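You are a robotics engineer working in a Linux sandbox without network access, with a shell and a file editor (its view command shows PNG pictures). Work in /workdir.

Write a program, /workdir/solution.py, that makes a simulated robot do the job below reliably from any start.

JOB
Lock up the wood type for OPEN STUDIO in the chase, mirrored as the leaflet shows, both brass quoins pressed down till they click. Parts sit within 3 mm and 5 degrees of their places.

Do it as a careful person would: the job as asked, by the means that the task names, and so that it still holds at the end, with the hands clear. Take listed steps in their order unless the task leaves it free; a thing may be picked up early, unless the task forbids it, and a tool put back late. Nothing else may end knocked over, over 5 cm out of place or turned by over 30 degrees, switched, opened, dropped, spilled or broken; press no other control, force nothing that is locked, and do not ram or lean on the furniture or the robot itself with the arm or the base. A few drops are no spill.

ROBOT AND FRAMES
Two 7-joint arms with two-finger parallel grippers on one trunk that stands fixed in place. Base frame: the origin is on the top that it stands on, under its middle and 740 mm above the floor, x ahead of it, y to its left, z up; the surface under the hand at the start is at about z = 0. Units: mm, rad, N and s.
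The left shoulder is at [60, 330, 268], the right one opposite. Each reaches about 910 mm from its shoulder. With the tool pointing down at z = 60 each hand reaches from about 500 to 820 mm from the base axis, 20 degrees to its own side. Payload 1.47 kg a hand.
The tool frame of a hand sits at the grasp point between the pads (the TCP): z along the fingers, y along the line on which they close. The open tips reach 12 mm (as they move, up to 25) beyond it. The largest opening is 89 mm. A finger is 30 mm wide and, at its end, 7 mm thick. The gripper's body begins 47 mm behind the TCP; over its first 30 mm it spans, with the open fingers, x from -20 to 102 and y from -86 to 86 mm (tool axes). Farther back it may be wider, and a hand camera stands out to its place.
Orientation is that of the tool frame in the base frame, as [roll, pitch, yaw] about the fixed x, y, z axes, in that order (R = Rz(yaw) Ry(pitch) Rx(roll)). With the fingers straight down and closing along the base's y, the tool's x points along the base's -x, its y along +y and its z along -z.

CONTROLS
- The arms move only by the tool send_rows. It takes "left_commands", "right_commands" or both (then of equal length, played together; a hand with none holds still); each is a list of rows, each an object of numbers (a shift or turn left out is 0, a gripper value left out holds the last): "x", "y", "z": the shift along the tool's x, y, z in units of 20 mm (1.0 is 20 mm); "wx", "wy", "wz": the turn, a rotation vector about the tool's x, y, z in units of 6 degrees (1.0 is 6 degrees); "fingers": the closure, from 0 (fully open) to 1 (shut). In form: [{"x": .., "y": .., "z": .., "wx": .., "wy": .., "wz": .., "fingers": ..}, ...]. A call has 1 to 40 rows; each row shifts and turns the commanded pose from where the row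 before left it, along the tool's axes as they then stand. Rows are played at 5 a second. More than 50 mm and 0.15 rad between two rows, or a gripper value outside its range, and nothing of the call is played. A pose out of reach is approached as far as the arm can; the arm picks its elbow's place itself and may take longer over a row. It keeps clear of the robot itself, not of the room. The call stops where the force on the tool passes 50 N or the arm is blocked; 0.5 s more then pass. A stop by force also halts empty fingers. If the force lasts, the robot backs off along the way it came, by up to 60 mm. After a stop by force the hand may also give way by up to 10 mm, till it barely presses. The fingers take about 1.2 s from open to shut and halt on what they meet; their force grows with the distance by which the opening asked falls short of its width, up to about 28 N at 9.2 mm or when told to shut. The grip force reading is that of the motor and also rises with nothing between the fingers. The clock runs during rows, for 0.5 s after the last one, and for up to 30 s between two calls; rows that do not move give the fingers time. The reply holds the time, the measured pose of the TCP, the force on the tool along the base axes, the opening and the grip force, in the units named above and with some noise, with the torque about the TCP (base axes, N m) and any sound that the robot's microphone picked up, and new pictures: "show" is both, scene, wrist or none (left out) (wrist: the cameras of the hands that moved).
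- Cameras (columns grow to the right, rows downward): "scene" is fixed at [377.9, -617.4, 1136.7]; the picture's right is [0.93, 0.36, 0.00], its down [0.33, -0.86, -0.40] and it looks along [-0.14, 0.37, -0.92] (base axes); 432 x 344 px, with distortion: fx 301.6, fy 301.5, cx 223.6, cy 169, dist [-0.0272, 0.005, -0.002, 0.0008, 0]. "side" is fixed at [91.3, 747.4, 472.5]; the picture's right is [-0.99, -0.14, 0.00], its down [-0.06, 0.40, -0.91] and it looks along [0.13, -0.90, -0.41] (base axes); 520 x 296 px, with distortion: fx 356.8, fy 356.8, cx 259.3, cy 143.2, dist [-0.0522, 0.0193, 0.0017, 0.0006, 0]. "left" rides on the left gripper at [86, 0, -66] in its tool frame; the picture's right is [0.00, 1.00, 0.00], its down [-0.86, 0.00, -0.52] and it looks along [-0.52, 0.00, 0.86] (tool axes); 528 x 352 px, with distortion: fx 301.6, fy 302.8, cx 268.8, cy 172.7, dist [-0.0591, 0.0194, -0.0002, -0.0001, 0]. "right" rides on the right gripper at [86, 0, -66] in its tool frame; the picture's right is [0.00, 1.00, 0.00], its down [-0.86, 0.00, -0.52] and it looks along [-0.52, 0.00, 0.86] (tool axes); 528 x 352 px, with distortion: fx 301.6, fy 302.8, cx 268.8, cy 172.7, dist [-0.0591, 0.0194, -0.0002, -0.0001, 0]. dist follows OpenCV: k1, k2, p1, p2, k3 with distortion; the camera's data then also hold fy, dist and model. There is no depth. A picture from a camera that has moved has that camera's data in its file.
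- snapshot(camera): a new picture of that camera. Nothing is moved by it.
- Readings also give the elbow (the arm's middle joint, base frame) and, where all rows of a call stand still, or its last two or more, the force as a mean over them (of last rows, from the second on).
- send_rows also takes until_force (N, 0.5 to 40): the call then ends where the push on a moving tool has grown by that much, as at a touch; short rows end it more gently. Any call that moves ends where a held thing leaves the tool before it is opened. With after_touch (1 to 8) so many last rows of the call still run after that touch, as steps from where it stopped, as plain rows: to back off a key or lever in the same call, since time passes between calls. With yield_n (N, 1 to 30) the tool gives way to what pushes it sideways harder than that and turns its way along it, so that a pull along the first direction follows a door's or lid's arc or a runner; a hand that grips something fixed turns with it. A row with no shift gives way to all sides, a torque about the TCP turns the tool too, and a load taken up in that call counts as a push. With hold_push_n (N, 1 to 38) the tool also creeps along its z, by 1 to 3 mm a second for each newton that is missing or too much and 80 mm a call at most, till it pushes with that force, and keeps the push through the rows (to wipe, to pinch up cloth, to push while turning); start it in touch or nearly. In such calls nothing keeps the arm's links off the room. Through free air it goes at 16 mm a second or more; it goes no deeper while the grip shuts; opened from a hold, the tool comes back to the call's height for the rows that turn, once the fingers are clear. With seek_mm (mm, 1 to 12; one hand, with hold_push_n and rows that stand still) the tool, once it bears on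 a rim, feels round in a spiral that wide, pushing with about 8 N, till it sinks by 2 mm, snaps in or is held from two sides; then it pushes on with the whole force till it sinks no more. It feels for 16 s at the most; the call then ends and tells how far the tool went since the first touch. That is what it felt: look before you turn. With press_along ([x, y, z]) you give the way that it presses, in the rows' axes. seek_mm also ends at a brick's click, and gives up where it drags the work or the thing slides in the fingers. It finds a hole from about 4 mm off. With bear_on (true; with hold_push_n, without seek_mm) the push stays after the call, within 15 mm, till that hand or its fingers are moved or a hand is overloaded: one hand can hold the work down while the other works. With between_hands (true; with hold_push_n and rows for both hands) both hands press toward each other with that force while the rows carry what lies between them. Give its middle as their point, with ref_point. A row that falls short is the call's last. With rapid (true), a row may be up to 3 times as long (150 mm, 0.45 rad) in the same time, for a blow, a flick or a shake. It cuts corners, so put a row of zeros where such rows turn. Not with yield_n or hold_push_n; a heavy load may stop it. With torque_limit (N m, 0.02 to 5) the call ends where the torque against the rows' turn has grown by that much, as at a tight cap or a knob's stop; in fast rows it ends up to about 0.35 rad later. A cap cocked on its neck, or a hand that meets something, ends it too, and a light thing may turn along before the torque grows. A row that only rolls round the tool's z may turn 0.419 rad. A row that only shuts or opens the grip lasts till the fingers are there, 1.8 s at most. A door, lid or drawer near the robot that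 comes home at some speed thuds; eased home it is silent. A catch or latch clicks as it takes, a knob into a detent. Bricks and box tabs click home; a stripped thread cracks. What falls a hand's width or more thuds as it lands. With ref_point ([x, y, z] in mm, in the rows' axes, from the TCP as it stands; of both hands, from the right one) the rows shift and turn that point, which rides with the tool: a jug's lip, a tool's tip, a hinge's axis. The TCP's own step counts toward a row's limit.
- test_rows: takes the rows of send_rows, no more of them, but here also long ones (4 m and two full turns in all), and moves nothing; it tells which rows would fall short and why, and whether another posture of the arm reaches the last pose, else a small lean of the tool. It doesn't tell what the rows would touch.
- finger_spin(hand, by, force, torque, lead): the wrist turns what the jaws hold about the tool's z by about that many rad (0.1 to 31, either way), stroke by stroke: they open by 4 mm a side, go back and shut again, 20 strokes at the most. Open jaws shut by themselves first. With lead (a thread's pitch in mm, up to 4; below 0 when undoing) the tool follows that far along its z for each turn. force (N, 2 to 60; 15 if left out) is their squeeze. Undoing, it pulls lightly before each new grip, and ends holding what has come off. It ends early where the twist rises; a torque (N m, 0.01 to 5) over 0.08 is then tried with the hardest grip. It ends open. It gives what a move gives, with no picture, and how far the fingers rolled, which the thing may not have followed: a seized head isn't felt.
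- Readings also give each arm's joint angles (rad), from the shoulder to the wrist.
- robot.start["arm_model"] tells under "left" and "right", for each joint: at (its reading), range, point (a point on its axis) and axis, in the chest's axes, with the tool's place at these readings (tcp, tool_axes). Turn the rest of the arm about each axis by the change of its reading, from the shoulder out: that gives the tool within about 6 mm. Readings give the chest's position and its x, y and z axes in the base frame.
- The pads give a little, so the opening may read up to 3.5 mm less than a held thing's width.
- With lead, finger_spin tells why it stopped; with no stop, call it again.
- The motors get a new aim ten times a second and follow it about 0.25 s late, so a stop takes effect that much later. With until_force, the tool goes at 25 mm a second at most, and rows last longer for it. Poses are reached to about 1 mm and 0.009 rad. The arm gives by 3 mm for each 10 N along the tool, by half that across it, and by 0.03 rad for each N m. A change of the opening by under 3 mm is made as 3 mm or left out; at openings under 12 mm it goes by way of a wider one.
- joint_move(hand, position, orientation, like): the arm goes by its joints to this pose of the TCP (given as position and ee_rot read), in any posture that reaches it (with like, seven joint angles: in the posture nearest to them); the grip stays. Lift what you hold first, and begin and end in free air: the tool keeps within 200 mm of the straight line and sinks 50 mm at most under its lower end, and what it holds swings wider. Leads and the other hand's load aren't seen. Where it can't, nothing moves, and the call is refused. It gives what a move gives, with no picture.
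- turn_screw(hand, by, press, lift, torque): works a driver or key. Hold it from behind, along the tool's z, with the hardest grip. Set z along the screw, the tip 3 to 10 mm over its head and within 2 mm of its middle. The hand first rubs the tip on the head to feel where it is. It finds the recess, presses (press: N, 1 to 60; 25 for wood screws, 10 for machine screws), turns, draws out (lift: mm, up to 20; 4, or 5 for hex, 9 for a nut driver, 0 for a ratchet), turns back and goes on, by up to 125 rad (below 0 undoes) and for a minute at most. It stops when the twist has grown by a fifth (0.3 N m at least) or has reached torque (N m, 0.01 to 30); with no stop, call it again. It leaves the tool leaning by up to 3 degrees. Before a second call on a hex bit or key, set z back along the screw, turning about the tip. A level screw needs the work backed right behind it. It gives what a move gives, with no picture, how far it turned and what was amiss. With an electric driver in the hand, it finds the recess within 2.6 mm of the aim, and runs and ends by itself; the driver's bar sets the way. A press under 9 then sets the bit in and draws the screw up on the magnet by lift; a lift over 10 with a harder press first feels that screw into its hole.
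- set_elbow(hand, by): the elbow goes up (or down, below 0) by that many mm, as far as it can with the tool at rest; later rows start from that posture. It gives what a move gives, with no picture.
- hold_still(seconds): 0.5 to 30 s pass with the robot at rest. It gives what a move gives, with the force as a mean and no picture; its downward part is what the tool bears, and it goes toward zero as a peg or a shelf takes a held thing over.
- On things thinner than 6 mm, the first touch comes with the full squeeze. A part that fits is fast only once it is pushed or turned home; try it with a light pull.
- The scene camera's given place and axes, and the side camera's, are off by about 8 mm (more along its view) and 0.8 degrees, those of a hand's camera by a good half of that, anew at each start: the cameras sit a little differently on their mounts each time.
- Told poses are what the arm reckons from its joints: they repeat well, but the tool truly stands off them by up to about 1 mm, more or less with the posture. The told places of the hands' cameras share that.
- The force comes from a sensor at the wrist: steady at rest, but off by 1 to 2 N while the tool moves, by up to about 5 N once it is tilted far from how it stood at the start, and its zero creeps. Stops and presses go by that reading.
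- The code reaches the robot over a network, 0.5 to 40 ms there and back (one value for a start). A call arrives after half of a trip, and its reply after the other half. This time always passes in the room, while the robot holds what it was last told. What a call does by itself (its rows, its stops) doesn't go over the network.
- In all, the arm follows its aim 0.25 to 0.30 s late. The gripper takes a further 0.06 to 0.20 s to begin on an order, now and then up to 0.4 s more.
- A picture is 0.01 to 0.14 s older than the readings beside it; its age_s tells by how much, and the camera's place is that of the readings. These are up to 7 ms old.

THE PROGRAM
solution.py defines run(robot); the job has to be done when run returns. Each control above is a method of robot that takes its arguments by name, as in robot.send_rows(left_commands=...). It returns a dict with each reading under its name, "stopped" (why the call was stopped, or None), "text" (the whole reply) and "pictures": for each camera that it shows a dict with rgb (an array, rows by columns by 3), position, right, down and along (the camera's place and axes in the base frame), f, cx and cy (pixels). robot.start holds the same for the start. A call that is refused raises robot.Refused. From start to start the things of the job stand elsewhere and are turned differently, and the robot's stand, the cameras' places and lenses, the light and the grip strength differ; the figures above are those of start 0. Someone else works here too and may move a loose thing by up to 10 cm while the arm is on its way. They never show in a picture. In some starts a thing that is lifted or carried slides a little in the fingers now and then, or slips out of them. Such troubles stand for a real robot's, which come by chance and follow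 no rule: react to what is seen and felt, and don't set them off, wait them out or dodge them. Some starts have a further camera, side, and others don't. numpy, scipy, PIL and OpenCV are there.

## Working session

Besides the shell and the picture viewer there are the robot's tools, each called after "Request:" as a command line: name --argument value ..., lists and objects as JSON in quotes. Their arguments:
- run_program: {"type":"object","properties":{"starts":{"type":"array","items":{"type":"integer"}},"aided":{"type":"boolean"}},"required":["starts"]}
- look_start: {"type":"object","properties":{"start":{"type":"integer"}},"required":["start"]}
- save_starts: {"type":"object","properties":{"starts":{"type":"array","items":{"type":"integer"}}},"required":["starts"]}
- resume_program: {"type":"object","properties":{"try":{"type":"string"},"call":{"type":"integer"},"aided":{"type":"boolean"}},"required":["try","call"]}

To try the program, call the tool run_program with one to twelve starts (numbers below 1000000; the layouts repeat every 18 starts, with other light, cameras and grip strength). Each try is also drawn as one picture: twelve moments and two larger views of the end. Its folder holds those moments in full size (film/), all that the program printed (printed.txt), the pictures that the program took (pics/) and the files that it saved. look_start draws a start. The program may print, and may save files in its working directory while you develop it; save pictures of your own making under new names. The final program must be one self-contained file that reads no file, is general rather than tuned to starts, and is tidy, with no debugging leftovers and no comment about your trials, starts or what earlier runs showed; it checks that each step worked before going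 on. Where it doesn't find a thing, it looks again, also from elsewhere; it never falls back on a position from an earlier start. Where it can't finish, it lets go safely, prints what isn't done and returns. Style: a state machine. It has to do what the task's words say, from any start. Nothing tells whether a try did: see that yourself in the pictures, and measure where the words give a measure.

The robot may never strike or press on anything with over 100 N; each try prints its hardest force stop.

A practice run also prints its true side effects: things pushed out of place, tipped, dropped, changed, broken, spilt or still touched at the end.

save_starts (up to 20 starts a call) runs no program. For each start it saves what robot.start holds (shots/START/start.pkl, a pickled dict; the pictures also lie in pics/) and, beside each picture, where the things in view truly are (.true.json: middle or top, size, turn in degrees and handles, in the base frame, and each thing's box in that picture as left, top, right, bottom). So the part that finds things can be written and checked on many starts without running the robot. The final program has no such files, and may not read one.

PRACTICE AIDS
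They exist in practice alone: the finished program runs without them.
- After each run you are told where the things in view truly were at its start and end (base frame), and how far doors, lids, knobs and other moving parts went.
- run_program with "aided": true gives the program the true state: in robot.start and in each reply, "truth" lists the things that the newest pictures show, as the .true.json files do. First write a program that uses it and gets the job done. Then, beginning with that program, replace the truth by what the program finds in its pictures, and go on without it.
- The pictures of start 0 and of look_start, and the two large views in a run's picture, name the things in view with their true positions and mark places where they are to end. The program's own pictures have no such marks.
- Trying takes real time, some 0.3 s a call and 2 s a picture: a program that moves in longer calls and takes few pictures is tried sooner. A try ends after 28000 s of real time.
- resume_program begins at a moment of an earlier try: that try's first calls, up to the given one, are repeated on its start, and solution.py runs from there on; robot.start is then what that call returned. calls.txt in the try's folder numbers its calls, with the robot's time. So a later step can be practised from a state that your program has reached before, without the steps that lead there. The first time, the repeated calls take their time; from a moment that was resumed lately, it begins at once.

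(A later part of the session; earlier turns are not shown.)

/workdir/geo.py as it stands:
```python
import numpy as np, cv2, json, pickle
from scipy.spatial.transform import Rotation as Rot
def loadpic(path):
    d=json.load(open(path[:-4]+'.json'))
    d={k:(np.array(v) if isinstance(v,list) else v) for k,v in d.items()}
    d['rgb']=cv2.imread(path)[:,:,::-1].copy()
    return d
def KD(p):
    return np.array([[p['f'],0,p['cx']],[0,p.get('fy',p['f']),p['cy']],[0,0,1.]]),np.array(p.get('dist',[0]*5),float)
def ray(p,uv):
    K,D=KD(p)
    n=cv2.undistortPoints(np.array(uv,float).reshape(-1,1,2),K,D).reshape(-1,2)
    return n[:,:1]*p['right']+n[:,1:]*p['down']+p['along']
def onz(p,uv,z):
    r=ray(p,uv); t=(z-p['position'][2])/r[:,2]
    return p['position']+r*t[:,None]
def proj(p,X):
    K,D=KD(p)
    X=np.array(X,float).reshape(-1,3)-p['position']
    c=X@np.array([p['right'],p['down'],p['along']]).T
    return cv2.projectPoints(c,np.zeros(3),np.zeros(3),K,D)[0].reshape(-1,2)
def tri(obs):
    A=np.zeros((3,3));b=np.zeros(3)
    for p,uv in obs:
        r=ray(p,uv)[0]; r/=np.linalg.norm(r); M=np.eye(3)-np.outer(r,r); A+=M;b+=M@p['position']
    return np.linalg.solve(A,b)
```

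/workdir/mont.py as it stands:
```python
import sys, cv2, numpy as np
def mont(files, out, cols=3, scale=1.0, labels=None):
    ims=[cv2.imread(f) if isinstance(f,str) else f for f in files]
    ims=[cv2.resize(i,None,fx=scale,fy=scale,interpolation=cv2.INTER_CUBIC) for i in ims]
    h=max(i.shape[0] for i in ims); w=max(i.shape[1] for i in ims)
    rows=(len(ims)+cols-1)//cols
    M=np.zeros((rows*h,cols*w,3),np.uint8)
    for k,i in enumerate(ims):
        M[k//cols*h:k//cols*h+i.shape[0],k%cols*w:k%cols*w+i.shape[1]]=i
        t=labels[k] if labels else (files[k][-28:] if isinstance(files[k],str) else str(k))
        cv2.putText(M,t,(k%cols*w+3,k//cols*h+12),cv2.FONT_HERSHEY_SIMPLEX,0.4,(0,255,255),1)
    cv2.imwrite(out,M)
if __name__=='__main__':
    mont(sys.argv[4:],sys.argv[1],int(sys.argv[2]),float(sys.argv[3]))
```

Request:
run_program --starts '[0]' --aided true

```text
start 0: the program ran to its end; ended at 154 s after 59 calls; force stops 0; side effects: none; picture: runs/004_start0/film.png
truly, at the start (base frame, mm): star block middle [388.0, 36.0, 12.0], turned -61.0 degrees; letter o block middle [114.0, -471.0, 12.0], turned -114.0 degrees; letter p block middle [94.0, 73.0, 12.0], turned 96.0 degrees; letter e block middle [203.0, -475.0, 12.0], turned 10.0 degrees; letter n block middle [349.0, 113.0, 12.0], turned 5.0 degrees; star block middle [588.0, -457.0, 12.0], turned -83.0 degrees; letter s block middle [215.0, -227.0, 12.0], turned 127.0 degrees; letter t block middle [156.0, -57.0, 12.0], turned -99.0 degrees; letter u block middle [173.0, -648.0, 12.0], turned -59.0 degrees; letter d block middle [314.0, 38.0, 12.0], turned -50.0 degrees; letter i block middle [449.0, -446.0, 12.0], turned -60.0 degrees; letter o block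 middle [483.0, 210.0, 12.0], turned 146.0 degrees; thin reglet middle [178.0, 248.0, 6.0], turned -13.0 degrees; long spacing bar middle [279.0, -486.0, 9.0], turned -82.0 degrees; short spacing bar middle [486.0, 70.0, 9.0], turned 94.0 degrees; short quoin middle [380.0, -603.0, 8.0], turned -53.0 degrees
truly, at the end (base frame, mm): star block middle [388.0, 36.0, 12.0], turned -61.0 degrees; letter o block middle [114.0, -471.0, 12.0], turned -114.0 degrees; letter p block middle [94.0, 73.0, 12.0], turned 96.0 degrees; letter e block middle [203.0, -475.0, 12.0], turned 10.0 degrees; letter n block middle [349.0, 113.0, 12.0], turned 5.0 degrees; star block middle [588.0, -457.0, 12.0], turned -83.0 degrees; letter s block middle [215.0, -227.0, 12.0], turned 127.0 degrees; letter t block middle [156.0, -57.0, 12.0], turned -99.0 degrees; letter u block middle [173.0, -648.0, 12.0], turned -59.0 degrees; letter d block middle [314.0, 38.0, 12.0], turned -50.0 degrees; letter i block middle [449.0, -446.0, 12.0], turned -60.0 degrees; letter o block middle [483.0, 210.0, 12.0], turned 146.0 degrees; thin reglet middle [178.0, 248.0, 6.0], turned -13.0 degrees; long spacing bar middle [279.0, -486.0, 9.0], turned -82.0 degrees; short spacing bar middle [486.0, 70.0, 9.0], turned 94.0 degrees; short quoin middle [380.0, -603.0, 8.0], turned -53.0 degrees
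ht at [ 354.2 -623.1   52.1] err [1.  0.1 0.2] rot [-0.13 -0.11 -0.01] F [0.1, -0.3, -0.5] w 88.8 g 0.1 stop None
99.5 right at [ 377.3 -624.2   58.6] err [ 0.2 -0.3 -0.5] rot [ 0.01  0.09 -0.17] F [0.1, -0.2, 0.0] w 88.8 g 0.0 stop None
102.2 right at [ 391.9 -619.6   58.7] err [-0.8  0.3 -0.4] rot [ 0.11 -0.16  0.1 ] F [-0.1, 0.7, -0.2] w 88.8 g 0.0 stop None
105.0 right at [ 370.2 -589.5   60.8] err [0.2 0.2 0.1] rot [ 0.04  0.14 -0.03] F [-0.5, 0.7, -0.4] w 88.8 g 0.0 stop None
109.3 right at [ 407.1 -583.3   52.2] err [ 0.3 -0.5  0.3] rot [-0.21 -0.15 -0.03] F [0.0, 0.1, 0.6] w 88.8 g 0.1 stop None
113.2 right at [ 367.1 -585.3   59.4] err [-0.2  0.8  0.3] rot [-0.11  0.16  0.13] F [-0.2, 0.6, -0.1] w 88.8 g 0.1 stop None
120.4 right at [ 380. -451.  200.] err [ 0. -1.  0.] rot [ 0.29 -0.21 -0.18] F [0.1, -0.2, -0.2] w 88.8 g 0.1 stop None
125.9 left at [184.   61.8 117.6] err [ 0.6 -1.7 65.7] rot [ 0.11 -0.09  0.08] F [-0.1, 0.1, 0.2] w 88.8 g 0.0 stop None
128.2 left at [198.6  65.3  73.1] err [-7.5  9.4 14. ] rot [ 10.6  -10.7  -57.23] F [-0.2, 0.0, 0.2] w 88.8 g 0.1 stop None
133.8 left at [212.9  60.7 131.6] err [-9.3  5.5 72.5] rot [ 1.11  5.38 86.86] F [-0.3, -0.2, 0.0] w 88.8 g 0.0 stop None
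142.3 left at [210.   91.   60.5] err [ 0.7  0.4 -0.2] rot [ 0.19  0.16 -0.22] F [-0.2, 0.0, 0.1] w 88.8 g 0.0 stop None
146.7 left at [245.3  86.1  51.7] err [-1.3 -0.4 -0.2] rot [-0.16 -0.05  0.34] F [-0.3, 0.1, -0.2] w 88.8 g 0.0 stop None
147.8 left at [243.2  87.9 129.2] err [35.4 -6.9 70.1] rot [-14.44   5.7  -85.98] F [-0.2, 0.0, 0.0] w 88.8 g 0.0 stop None
148.5 left at [243.7  88.5 133. ] err [-136.3 -361.5  -67. ] rot [ 21.12  34.19 109.4 ] F [-0.2, 0.2, -0.1] w 88.8 g 0.1 stop None
149.3 left at [243.   90.5 136.6] err [-102.2  265.5  -37.7] rot [ -71.88  -16.22 -141.38] F [0.0, 0.1, -0.1] w 88.8 g 0.1 stop None
150.0 left at [242.3  91.7 140.4] err [-129.7  293.5  -33.9] rot [ 33.36  53.73 103.16] F [-0.1, 0.1, 0.0] w 88.8 g 0.0 stop None
150.7 left at [242.7  92.3 144.4] err [-156.1  267.3  -29.9] rot [-12.43  53.14  21.13] F [-0.1, 0.0, 0.0] w 88.8 g 0.1 stop None
151.5 left at [242.2  92.6 148.3] err [-129.8  177.   -23. ] rot [-31.23  18.42 -65.13] F [0.0, 0.1, -0.2] w 88.8 g 0.0 stop None
152.4 left at [243.6  92.2 149.3] err [-206.2  345.    47.9] rot [ 0.19  9.93 67.42] F [-0.3, 0.2, -0.2] w 88.8 g 0.0 stop None
154.3 left at [271.8  13.7 148.7] err [-22.4 266.5  47.3] rot [  6.79   3.73 117.77] F [-0.3, 0.2, 0.1] w 88.8 g 0.1 stop None
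```

```bash
cd /workdir; cut -c1-230 runs/004_start0/printed.txt | head -62; ls runs/004_start0; python3 -c "
from mont import *
import pickle
P=pickle.load(open('runs/004_start0/e2.pkl','rb'));print(list(P))
def m(ks,out,c,s): mont([P[k]['rgb'][::-1,::-1,::-1].copy() for k in ks],out,c,s,ks)
m([k for k in P if k.startswith('f_')],'v/a.png',3,1.15)
m([k for k in P if k.endswith('_top')],'v/b.png',3,1.15)
m([k for k in P if k.startswith('q')],'v/c.png',3,1.15)
"
```

```text
2.0 left at [329.8 100.8 249.2] err [-0.2  0.8 -0.8] rot [0.03 0.11 0.09] F [-0.2, 0.2, -0.3] w 88.8 g 0.0 stop None
7.1 right at [ 350.1 -149.6  200.7] err [0.1 0.4 0.7] rot [-0.06  0.03 -0.01] F [0.4, 0.1, -0.4] w 88.8 g 0.1 stop None
10.1 left at [296.  -85.1 241.1] err [ 0.1  0.4 -0.3] rot [-0.01  0.16  0.08] F [0.1, -0.2, 0.1] w 88.8 g 0.1 stop None
12.0 left at [350.2 -66.9 242. ] err [ 0.2 -1.   0.6] rot [ 0.1  -0.06 -0.15] F [0.0, -0.1, -0.1] w 88.8 g 0.1 stop None
14.0 right at [ 350.3 -150.   200.9] err [0. 0. 0.] rot [0. 0. 0.] F [0.6, 0.2, 0.0] w 70.8 g 0.0 stop None
15.9 right at [ 350.3 -149.9  200.9] err [0.  0.1 0. ] rot [0. 0. 0.] F [0.5, 0.2, -0.1] w 52.8 g 0.2 stop None
17.8 right at [ 350.3 -150.   200.9] err [ 0.  -0.1  0. ] rot [0. 0. 0.] F [0.5, 0.2, -0.1] w 36.0 g 0.0 stop None
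19.8 right at [ 350.3 -149.9  200.9] err [0.  0.1 0. ] rot [0. 0. 0.] F [0.6, 0.3, -0.1] w 18.0 g 0.0 stop None
21.9 right at [ 350.3 -150.   200.9] err [ 0.  -0.1  0. ] rot [0. 0. 0.] F [0.6, 0.3, 0.0] w 0.0 g 22.6 stop None
dict_keys(['stopped', 'text', 'taken', 'truth', 'pictures'])
25.1 right at [ 350.1 -150.1  199.5] err [ 0.1 -0.1 -0.5] rot [-0.03  0.    0.  ] F [0.0, 0.2, -0.4] w 0.0 g 22.8 stop None
28.2 left at [329.6 100.8 250.4] err [-0.4  0.8  0.4] rot [0.21 0.   0.32] F [-0.5, -0.3, -0.4] w 88.8 g 0.1 stop None
30.8 right at [ 379.9 -360.4   49. ] err [-0.1 -0.4 -1. ] rot [ 0.09  0.23 -0.11] F [0.3, -0.2, -0.1] w 0.0 g 22.7 stop None
34.3 right at [ 380.7 -359.5   24.8] err [0.7 0.5 9.8] rot [-0.03 -0.    0.4 ] F [0.4, 0.0, 0.4] w 0.0 g 22.8 stop stopped in row 15 (right hand): the force on the tool changed by as much as was asked; the commanded pose now lies 
['chest position: [-0.1, -0.2, 268.0]', 'chest axes: [[1.0, 0.0, 0.0], [0.0, 1.0, 0.0], [0.0, 0.0, 1.0]]', "stopped in row 15 (right hand): the force on the tool changed by as much as was asked; the commanded pose now lies on the 
36.8 right at [ 380.4 -169.8   59.9] err [ 0.4  0.2 -0.1] rot [ 0.09  0.11 -0.23] F [0.1, 0.4, -0.1] w 0.0 g 22.8 stop None
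39.2 right at [ 380.4 -169.8   44.5] err [ 0.4  0.2 29.5] rot [ 0.09 -0.   -0.23] F [0.1, 0.0, 0.7] w 0.0 g 22.9 stop stopped in row 10 (right hand): the force on the tool changed by as much as was asked; the commanded pose now li
['chest position: [-0.1, -0.2, 268.0]', 'chest axes: [[1.0, 0.0, 0.0], [0.0, 1.0, 0.0], [0.0, 0.0, 1.0]]', "stopped in row 10 (right hand): the force on the tool changed by as much as was asked; the commanded pose now lies on the 
40.8 right at [ 455.6 -169.7   70.4] err [0.6 0.3 0.4] rot [ 0.15  0.11 -0.  ] F [0.1, 0.4, 0.5] w 0.0 g 22.7 stop None
42.8 right at [ 454.8 -169.8   58.7] err [-0.2  0.2 43.7] rot [ 0.15 -0.    0.  ] F [0.0, 0.2, 0.5] w 0.0 g 22.8 stop stopped in row 8 (right hand): the force on the tool changed by as much as was asked; the commanded pose now lie
['chest position: [-0.1, -0.2, 268.0]', 'chest axes: [[1.0, 0.0, 0.0], [0.0, 1.0, 0.0], [0.0, 0.0, 1.0]]', "stopped in row 8 (right hand): the force on the tool changed by as much as was asked; the commanded pose now lies on the r
46.4 right at [ 369.9 -283.3   69.9] err [-0.1 -0.3 -0.1] rot [-0.52 -0.02  0.22] F [-0.1, 0.2, -0.6] w 0.0 g 22.7 stop None
48.4 right at [ 370.8 -283.8   58.7] err [ 0.8 -0.8 43.7] rot [-0.4  -0.09  0.33] F [0.0, 0.4, 1.0] w 0.0 g 22.6 stop stopped in row 8 (right hand): the force on the tool changed by as much as was asked; the commanded pose now lie
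['chest position: [-0.1, -0.2, 268.0]', 'chest axes: [[1.0, 0.0, 0.0], [0.0, 1.0, 0.0], [0.0, 0.0, 1.0]]', "stopped in row 8 (right hand): the force on the tool changed by as much as was asked; the commanded pose now lies on the r
51.9 right at [ 292.1 -169.8   70.3] err [0.1 0.2 0.3] rot [ 0.09 -0.11  0.  ] F [0.2, -0.1, 0.0] w 0.0 g 22.5 stop None
54.0 right at [ 291.6 -169.9   58.8] err [-0.4  0.1 43.8] rot [ 0.21 -0.11 -0.11] F [-0.4, -0.2, 1.0] w 0.0 g 22.7 stop stopped in row 8 (right hand): the force on the tool changed by as much as was asked; the commanded pose now l
['chest position: [-0.1, -0.2, 268.0]', 'chest axes: [[1.0, 0.0, 0.0], [0.0, 1.0, 0.0], [0.0, 0.0, 1.0]]', "stopped in row 8 (right hand): the force on the tool changed by as much as was asked; the commanded pose now lies on the r
57.9 right at [ 380.3 -450.5  199.1] err [ 0.3 -0.5 -0.9] rot [ 0.29 -0.09 -0.3 ] F [0.0, 0.4, -0.3] w 88.8 g 0.1 stop None
63.3 left at [381.   43.4  73.4] err [-0.2  1.3  0.1] rot [ 0.34 -0.07  0.1 ] F [-0.1, 0.0, -0.2] w 88.8 g 0.1 stop None
66.4 left at [92.3 81.5 74.2] err [-0.5 -0.6  0.9] rot [-0.25  0.16  0.  ] F [0.0, -0.2, 0.1] w 88.8 g 0.1 stop None
69.2 right at [ 197.7 -469.4  164.2] err [ 1.1 -0.9 90.9] rot [-0.14 -0.02  0.27] F [-0.1, 0.1, 0.0] w 88.8 g 0.0 stop None
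72.2 left at [342.3 118.3  73.7] err [ 0.6 -0.2  0.4] rot [ 0.03 -0.02  0.19] F [-0.2, -0.3, 0.2] w 88.8 g 0.1 stop None
75.9 right at [ 578.1 -455.3   71.8] err [-1.  -0.4 -1.5] rot [-0.06  0.14 -0.09] F [-0.1, 0.3, -0.4] w 88.8 g 0.0 stop None
78.7 left at [153.5 -47.5  73.1] err [-0.3  0.6 -0.2] rot [ 0.14 -0.05  0.01] F [0.1, 0.1, -0.1] w 88.8 g 0.1 stop None
82.8 right at [ 170.4 -638.8   73.7] err [0.5 0.6 0.4] rot [ 0.14  0.14 -0.01] F [-0.2, 0.3, 0.4] w 88.8 g 0.1 stop None
85.3 left at [307.8  44.7  73. ] err [-0.2 -0.2 -0.3] rot [-0.11 -0.21 -0.2 ] F [0.3, 0.1, -0.2] w 88.8 g 0.0 stop None
88.7 right at [ 440.  -443.1   73.3] err [-0.2  0.3 -0. ] rot [ 0.08 -0.02  0.02] F [-0.3, 0.4, -0.5] w 88.8 g 0.0 stop None
91.4 left at [474.2 213.2  72.8] err [ 0.   0.7 -0.5] rot [-0.12  0.28 -0.05] F [-0.1, -0.1, 0.4] w 88.8 g 0.1 stop None
96.5 right at [ 354.2 -623.1   52.1] err [1.  0.1 0.2] rot [-0.13 -0.11 -0.01] F [0.1, -0.3, -0.5] w 88.8 g 0.1 stop None
99.5 right at [ 377.3 -624.2   58.6] err [ 0.2 -0.3 -0.5] rot [ 0.01  0.09 -0.17] F [0.1, -0.2, 0.0] w 88.8 g 0.0 stop None
102.2 right at [ 391.9 -619.6   58.7] err [-0.8  0.3 -0.4] rot [ 0.11 -0.16  0.1 ] F [-0.1, 0.7, -0.2] w 88.8 g 0.0 stop None
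105.0 right at [ 370.2 -589.5   60.8] err [0.2 0.2 0.1] rot [ 0.04  0.14 -0.03] F [-0.5, 0.7, -0.4] w 88.8 g 0.0 stop None
109.3 right at [ 407.1 -583.3   52.2] err [ 0.3 -0.5  0.3] rot [-0.21 -0.15 -0.03] F [0.0, 0.1, 0.6] w 88.8 g 0.1 stop None
113.2 right at [ 367.1 -585.3   59.4] err [-0.2  0.8  0.3] rot [-0.11  0.16  0.13] F [-0.2, 0.6, -0.1] w 88.8 g 0.1 stop None
120.4 right at [ 380. -451.  200.] err [ 0. -1.  0.] rot [ 0.29 -0.21 -0.18] F [0.1, -0.2, -0.2] w 88.8 g 0.1 stop None
125.9 left at [184.   61.8 117.6] err [ 0.6 -1.7 65.7] rot [ 0.11 -0.09  0.08] F [-0.1, 0.1, 0.2] w 88.8 g 0.0 stop None
128.2 left at [198.6  65.3  73.1] err [-7.5  9.4 14. ] rot [ 10.6  -10.7  -57.23] F [-0.2, 0.0, 0.2] w 88.8 g 0.1 stop None
133.8 left at [212.9  60.7 131.6] err [-9.3  5.5 72.5] rot [ 1.11  5.38 86.86] F [-0.3, -0.2, 0.0] w 88.8 g 0.0 stop None
142.3 left at [210.   91.   60.5] err [ 0.7  0.4 -0.2] rot [ 0.19  0.16 -0.22] F [-0.2, 0.0, 0.1] w 88.8 g 0.0 stop None
146.7 left at [245.3  86.1  51.7] err [-1.3 -0.4 -0.2] rot [-0.16 -0.05  0.34] F [-0.3, 0.1, -0.2] w 88.8 g 0.0 stop None
147.8 left at [243.2  87.9 129.2] err [35.4 -6.9 70.1] rot [-14.44   5.7  -85.98] F [-0.2, 0.0, 0.0] w 88.8 g 0.0 stop None
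148.5 left at [243.7  88.5 133. ] err [-136.3 -361.5  -67. ] rot [ 21.12  34.19 109.4 ] F [-0.2, 0.2, -0.1] w 88.8 g 0.1 stop None
149.3 left at [243.   90.5 136.6] err [-102.2  265.5  -37.7] rot [ -71.88  -16.22 -141.38] F [0.0, 0.1, -0.1] w 88.8 g 0.1 stop None
150.0 left at [242.3  91.7 140.4] err [-129.7  293.5  -33.9] rot [ 33.36  53.73 103.16] F [-0.1, 0.1, 0.0] w 88.8 g 0.0 stop None
150.7 left at [242.7  92.3 144.4] err [-156.1  267.3  -29.9] rot [-12.43  53.14  21.13] F [-0.1, 0.0, 0.0] w 88.8 g 0.1 stop None
151.5 left at [242.2  92.6 148.3] err [-129.8  177.   -23. ] rot [-31.23  18.42 -65.13] F [0.0, 0.1, -0.2] w 88.8 g 0.0 stop None
152.4 left at [243.6  92.2 149.3] err [-206.2  345.    47.9] rot [ 0.19  9.93 67.42] F [-0.3, 0.2, -0.2] w 88.8 g 0.0 stop None
154.3 left at [271.8  13.7 148.7] err [-22.4 266.5  47.3] rot [  6.79   3.73 117.77] F [-0.3, 0.2, 0.1] w 88.8 g 0.1 stop None
calls.txt
e2.pkl
film
film.png
pics
printed.txt
solution.py
['f_obl', 'f_open', 'f_0.2', 'f_0.4', 'f_0.6', 'f_0.8', 'f_1.0', 'f_side', 'star block0_top', 'p2_top', 'e3_top', 'n4_top', 'star block5_top', 't7_top', 'u8_top', 'd9_top', 'i10_top', 'o11_top', 'qright0', 'qright1', 'qright2', 'qright3', 'qright4', 'qright5', 'qleft0', 'qleft1', 'qleft2', 'qleft3', 'qleft4', 'qleft5', 'chase0', 'chase1', 'chase2', 'chase3', 'chase4', 'chase5']
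```

View /workdir/v/a.png

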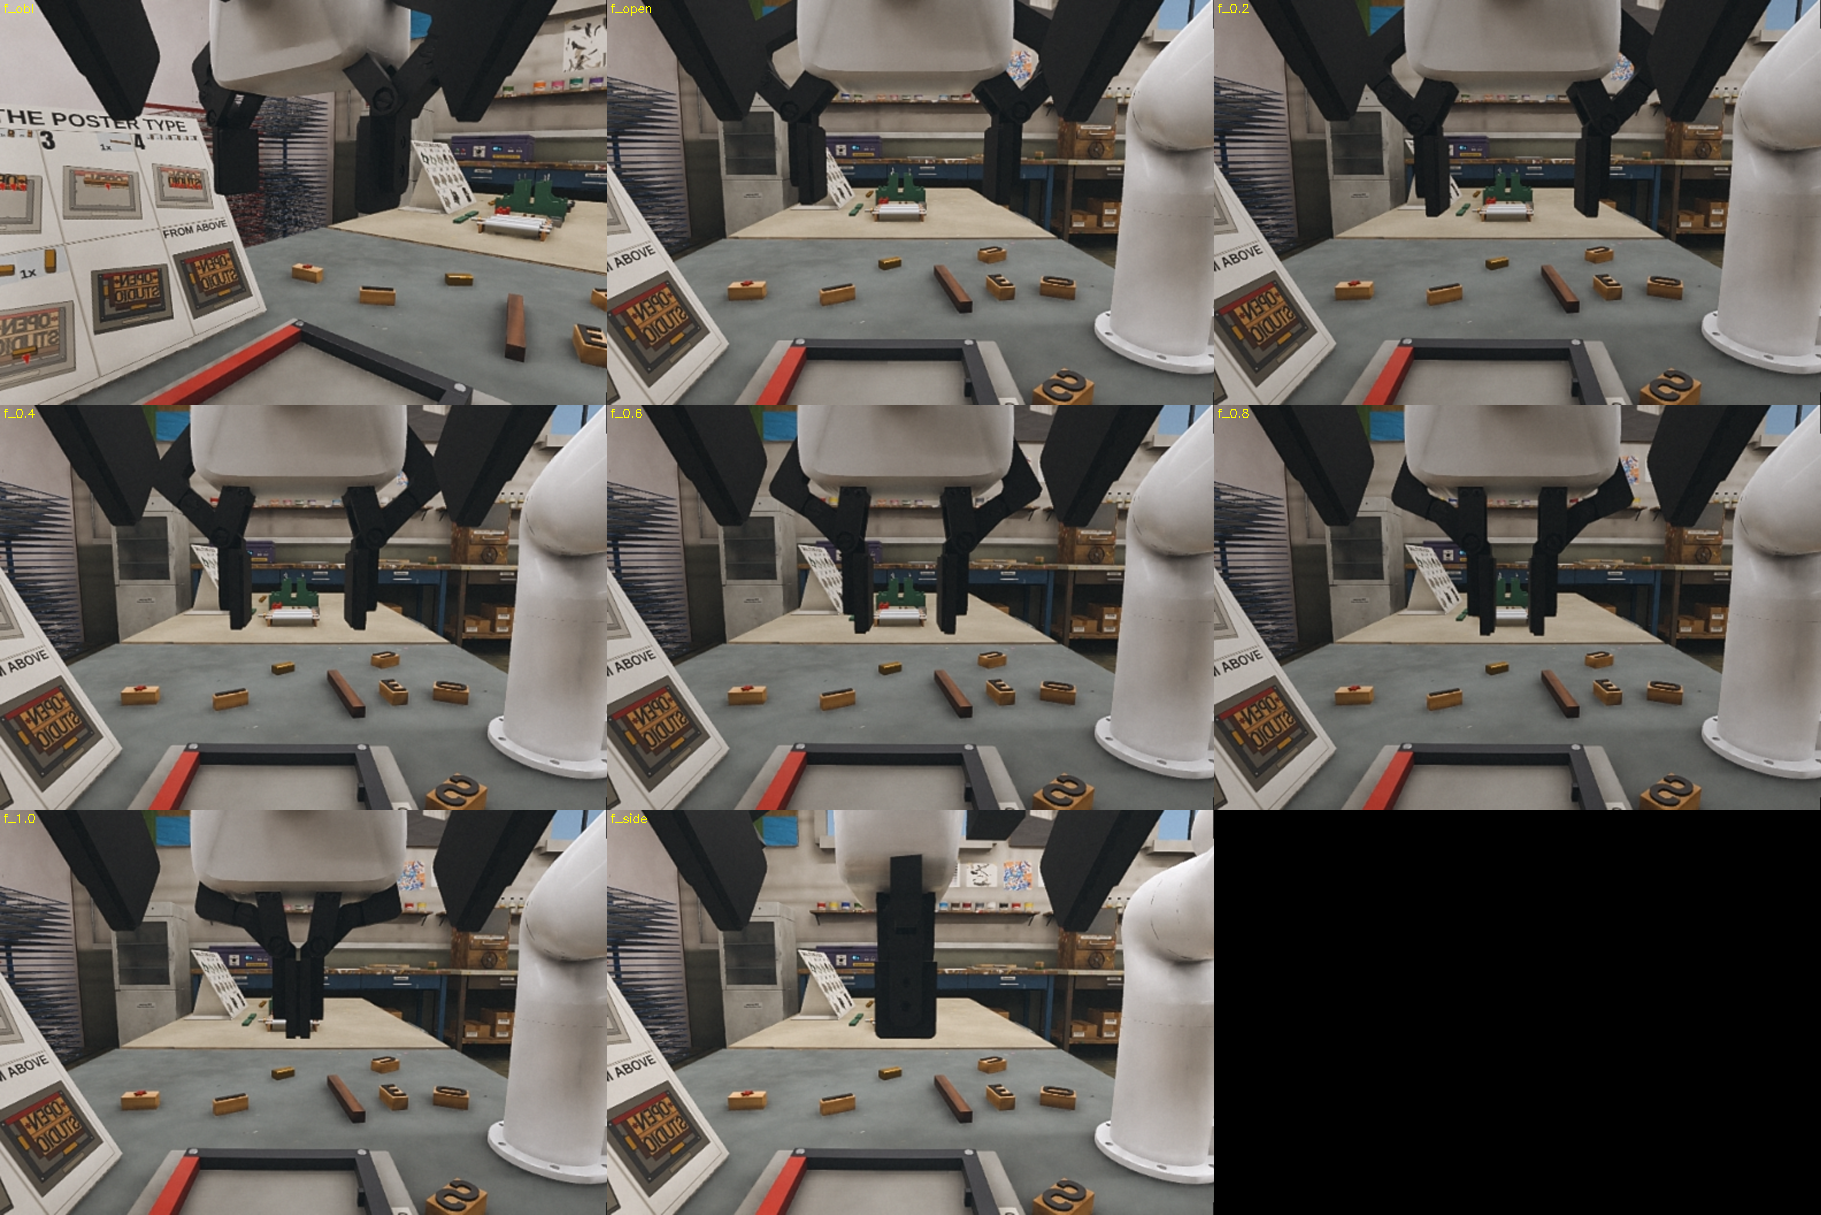

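View /workdir/v/b.png

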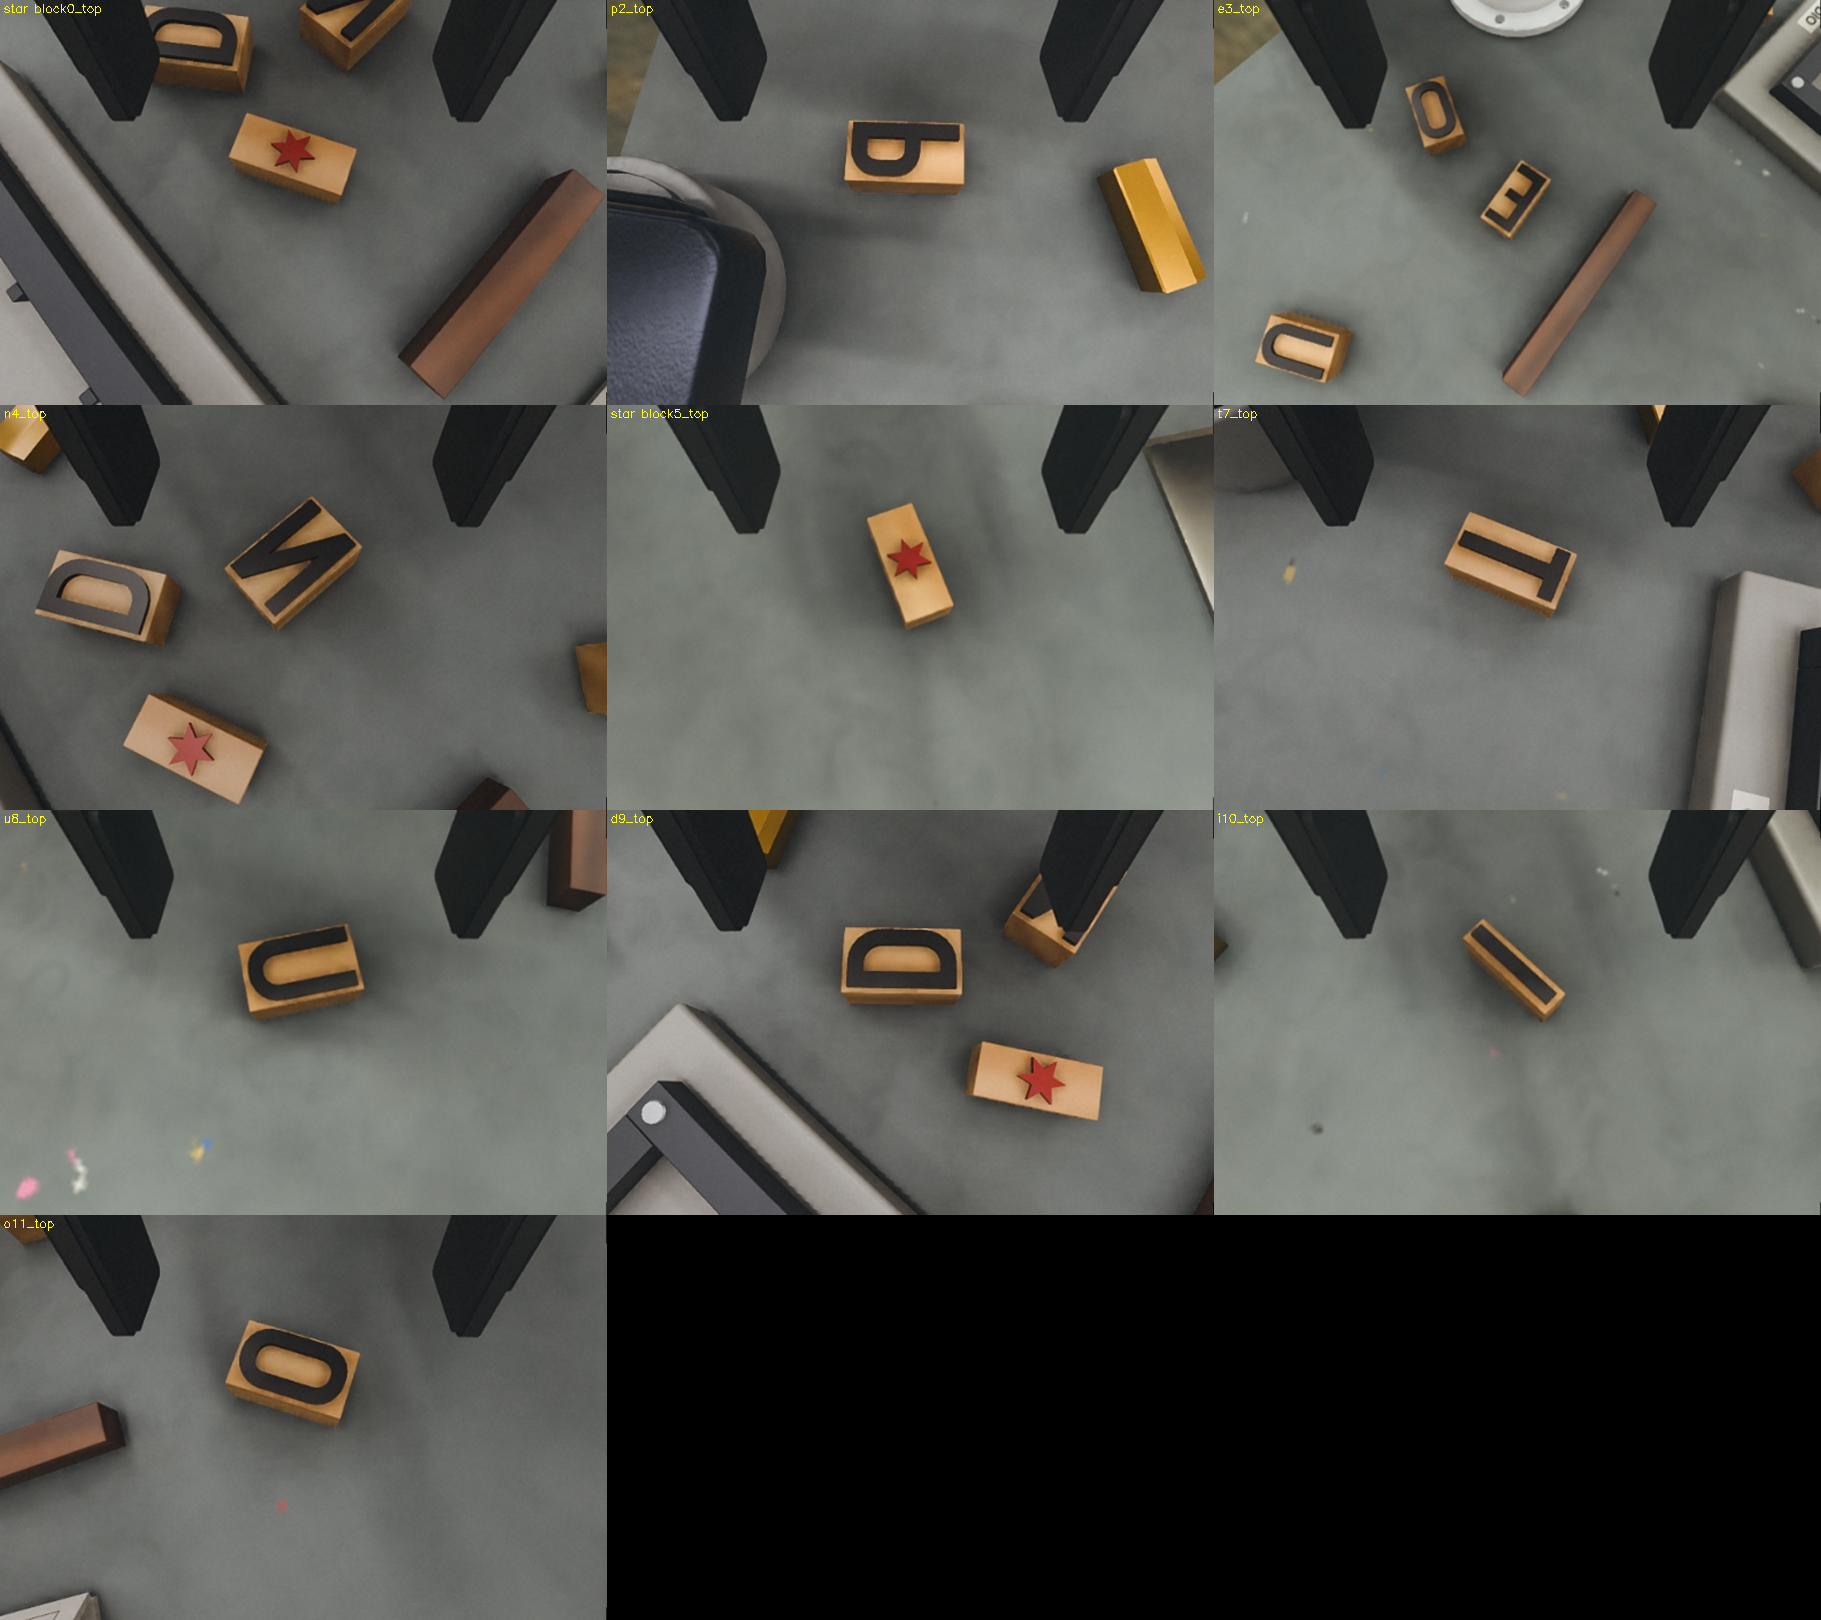

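View /workdir/v/c.png

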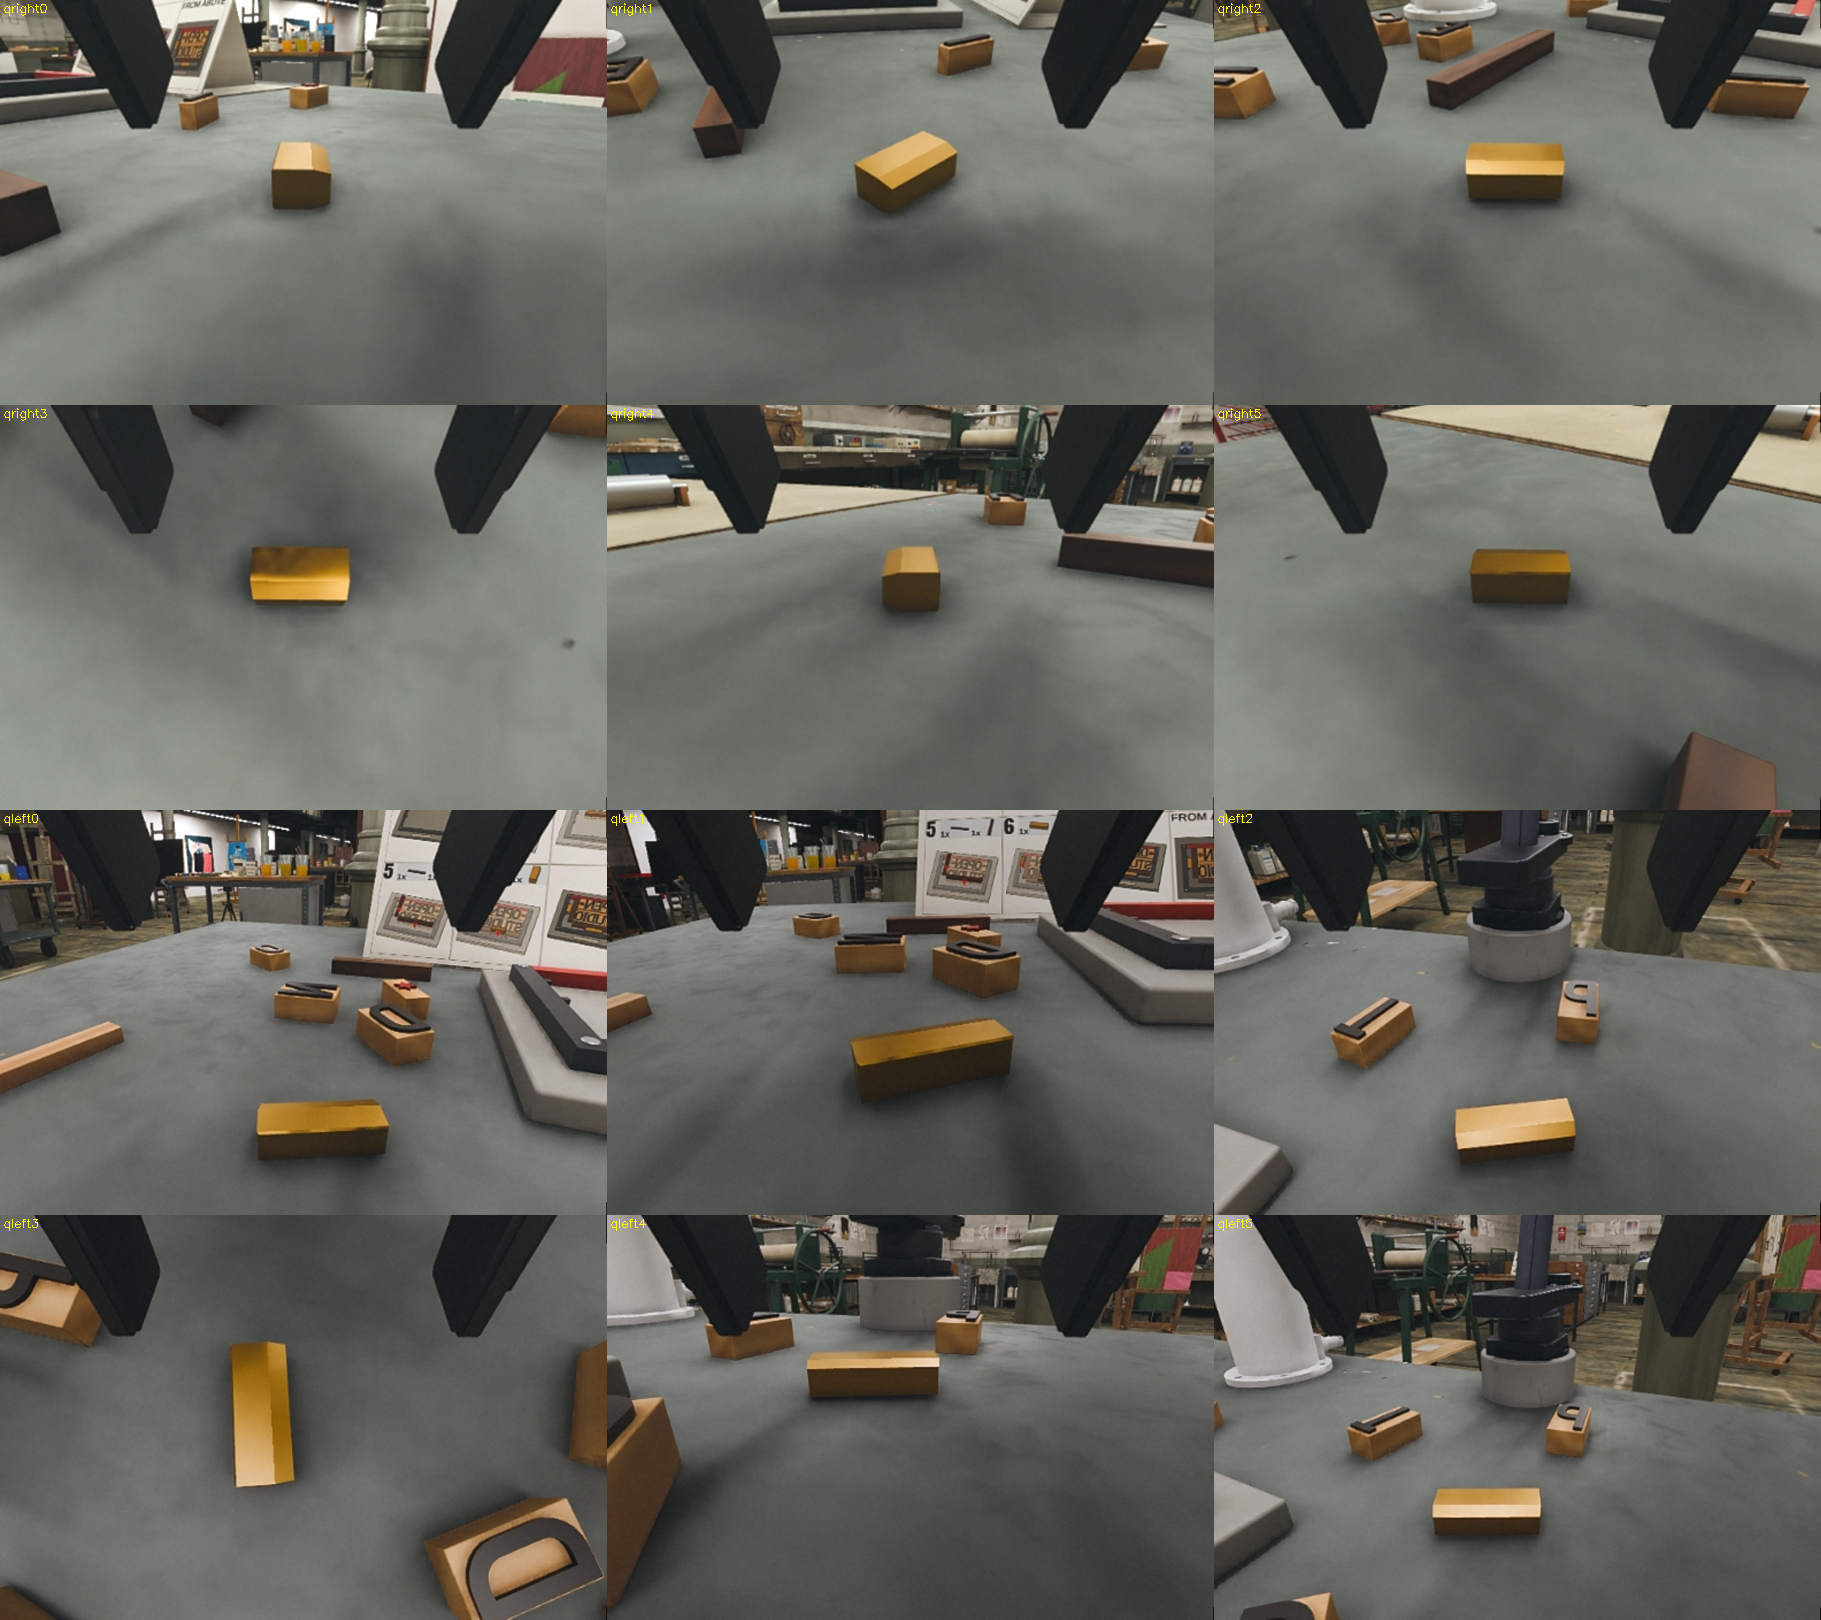

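```bash
cd /workdir; python3 -c "
from mont import *
from geo import *
P=pickle.load(open('runs/004_start0/e2.pkl','rb'))
def c(k,x0,y0,x1,y1,s,g=1): return cv2.resize((255*(P[k]['rgb'][::-1,::-1,::-1][y0:y1,x0:x1]/255.)**g).astype(np.uint8),None,fx=s,fy=s,interpolation=cv2.INTER_LANCZOS4)
def plane(p,o,u,v,W,H,s):
    a,b=np.meshgrid(np.arange(int(W*s))/s,np.arange(int(H*s))/s)
    X=np.array(o)+a[...,None]*np.array(u)+b[...,None]*np.array(v)
    m=proj(p,X).reshape(a.shape+(2,)).astype(np.float32)
    im=cv2.remap(p['rgb'][:,:,::-1],m[...,0],m[...,1],cv2.INTER_LANCZOS4)
    im=(255*(im/255.)**.5).astype(np.uint8)
    for i in range(0,int(W),10):
        for j in range(0,int(H),10): cv2.circle(im,(int(i*s),int(j*s)),2,(0,0,255),-1)
    return im
mont([c('qright0',220,115,305,190,7,.8),c('qright4',220,115,305,190,7,.8),c('qright1',210,105,295,185,7,.8),plane(P['f_1.0'],(420,-150,270),(-1,0,0),(0,0,-1),110,110,5.4),plane(P['f_side'],(420,-150,270),(-1,0,0),(0,0,-1),110,110,5.4),plane(P['f_0.4'],(420,-150,270),(-1,0,0),(0,0,-1),110,110,5.4)],'v/a.png',3,1)
"; grep -v "left at\|right at" runs/004_start0/printed.txt | tail -2 | cut -c1-900; sed -n 25,30p runs/004_start0/calls.txt
```

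```text
['chest position: [-0.1, -0.2, 268.0]', 'chest axes: [[1.0, 0.0, 0.0], [0.0, 1.0, 0.0], [0.0, 0.0, 1.0]]', "stopped in row 8 (right hand): the force on the tool changed by as much as was asked; the commanded pose now lies on the row's line, as far along as the tool got"]
['chest position: [-0.1, -0.2, 268.0]', 'chest axes: [[1.0, 0.0, 0.0], [0.0, 1.0, 0.0], [0.0, 0.0, 1.0]]', "stopped in row 8 (right hand): the force on the tool changed by as much as was asked; the commanded pose now lies on the row's line, as far along as the tool got"]
25 48.4 s send_rows
26 51.9 s send_rows
27 54.0 s send_rows
28 57.9 s send_rows
29 63.3 s send_rows
30 66.4 s send_rows
```

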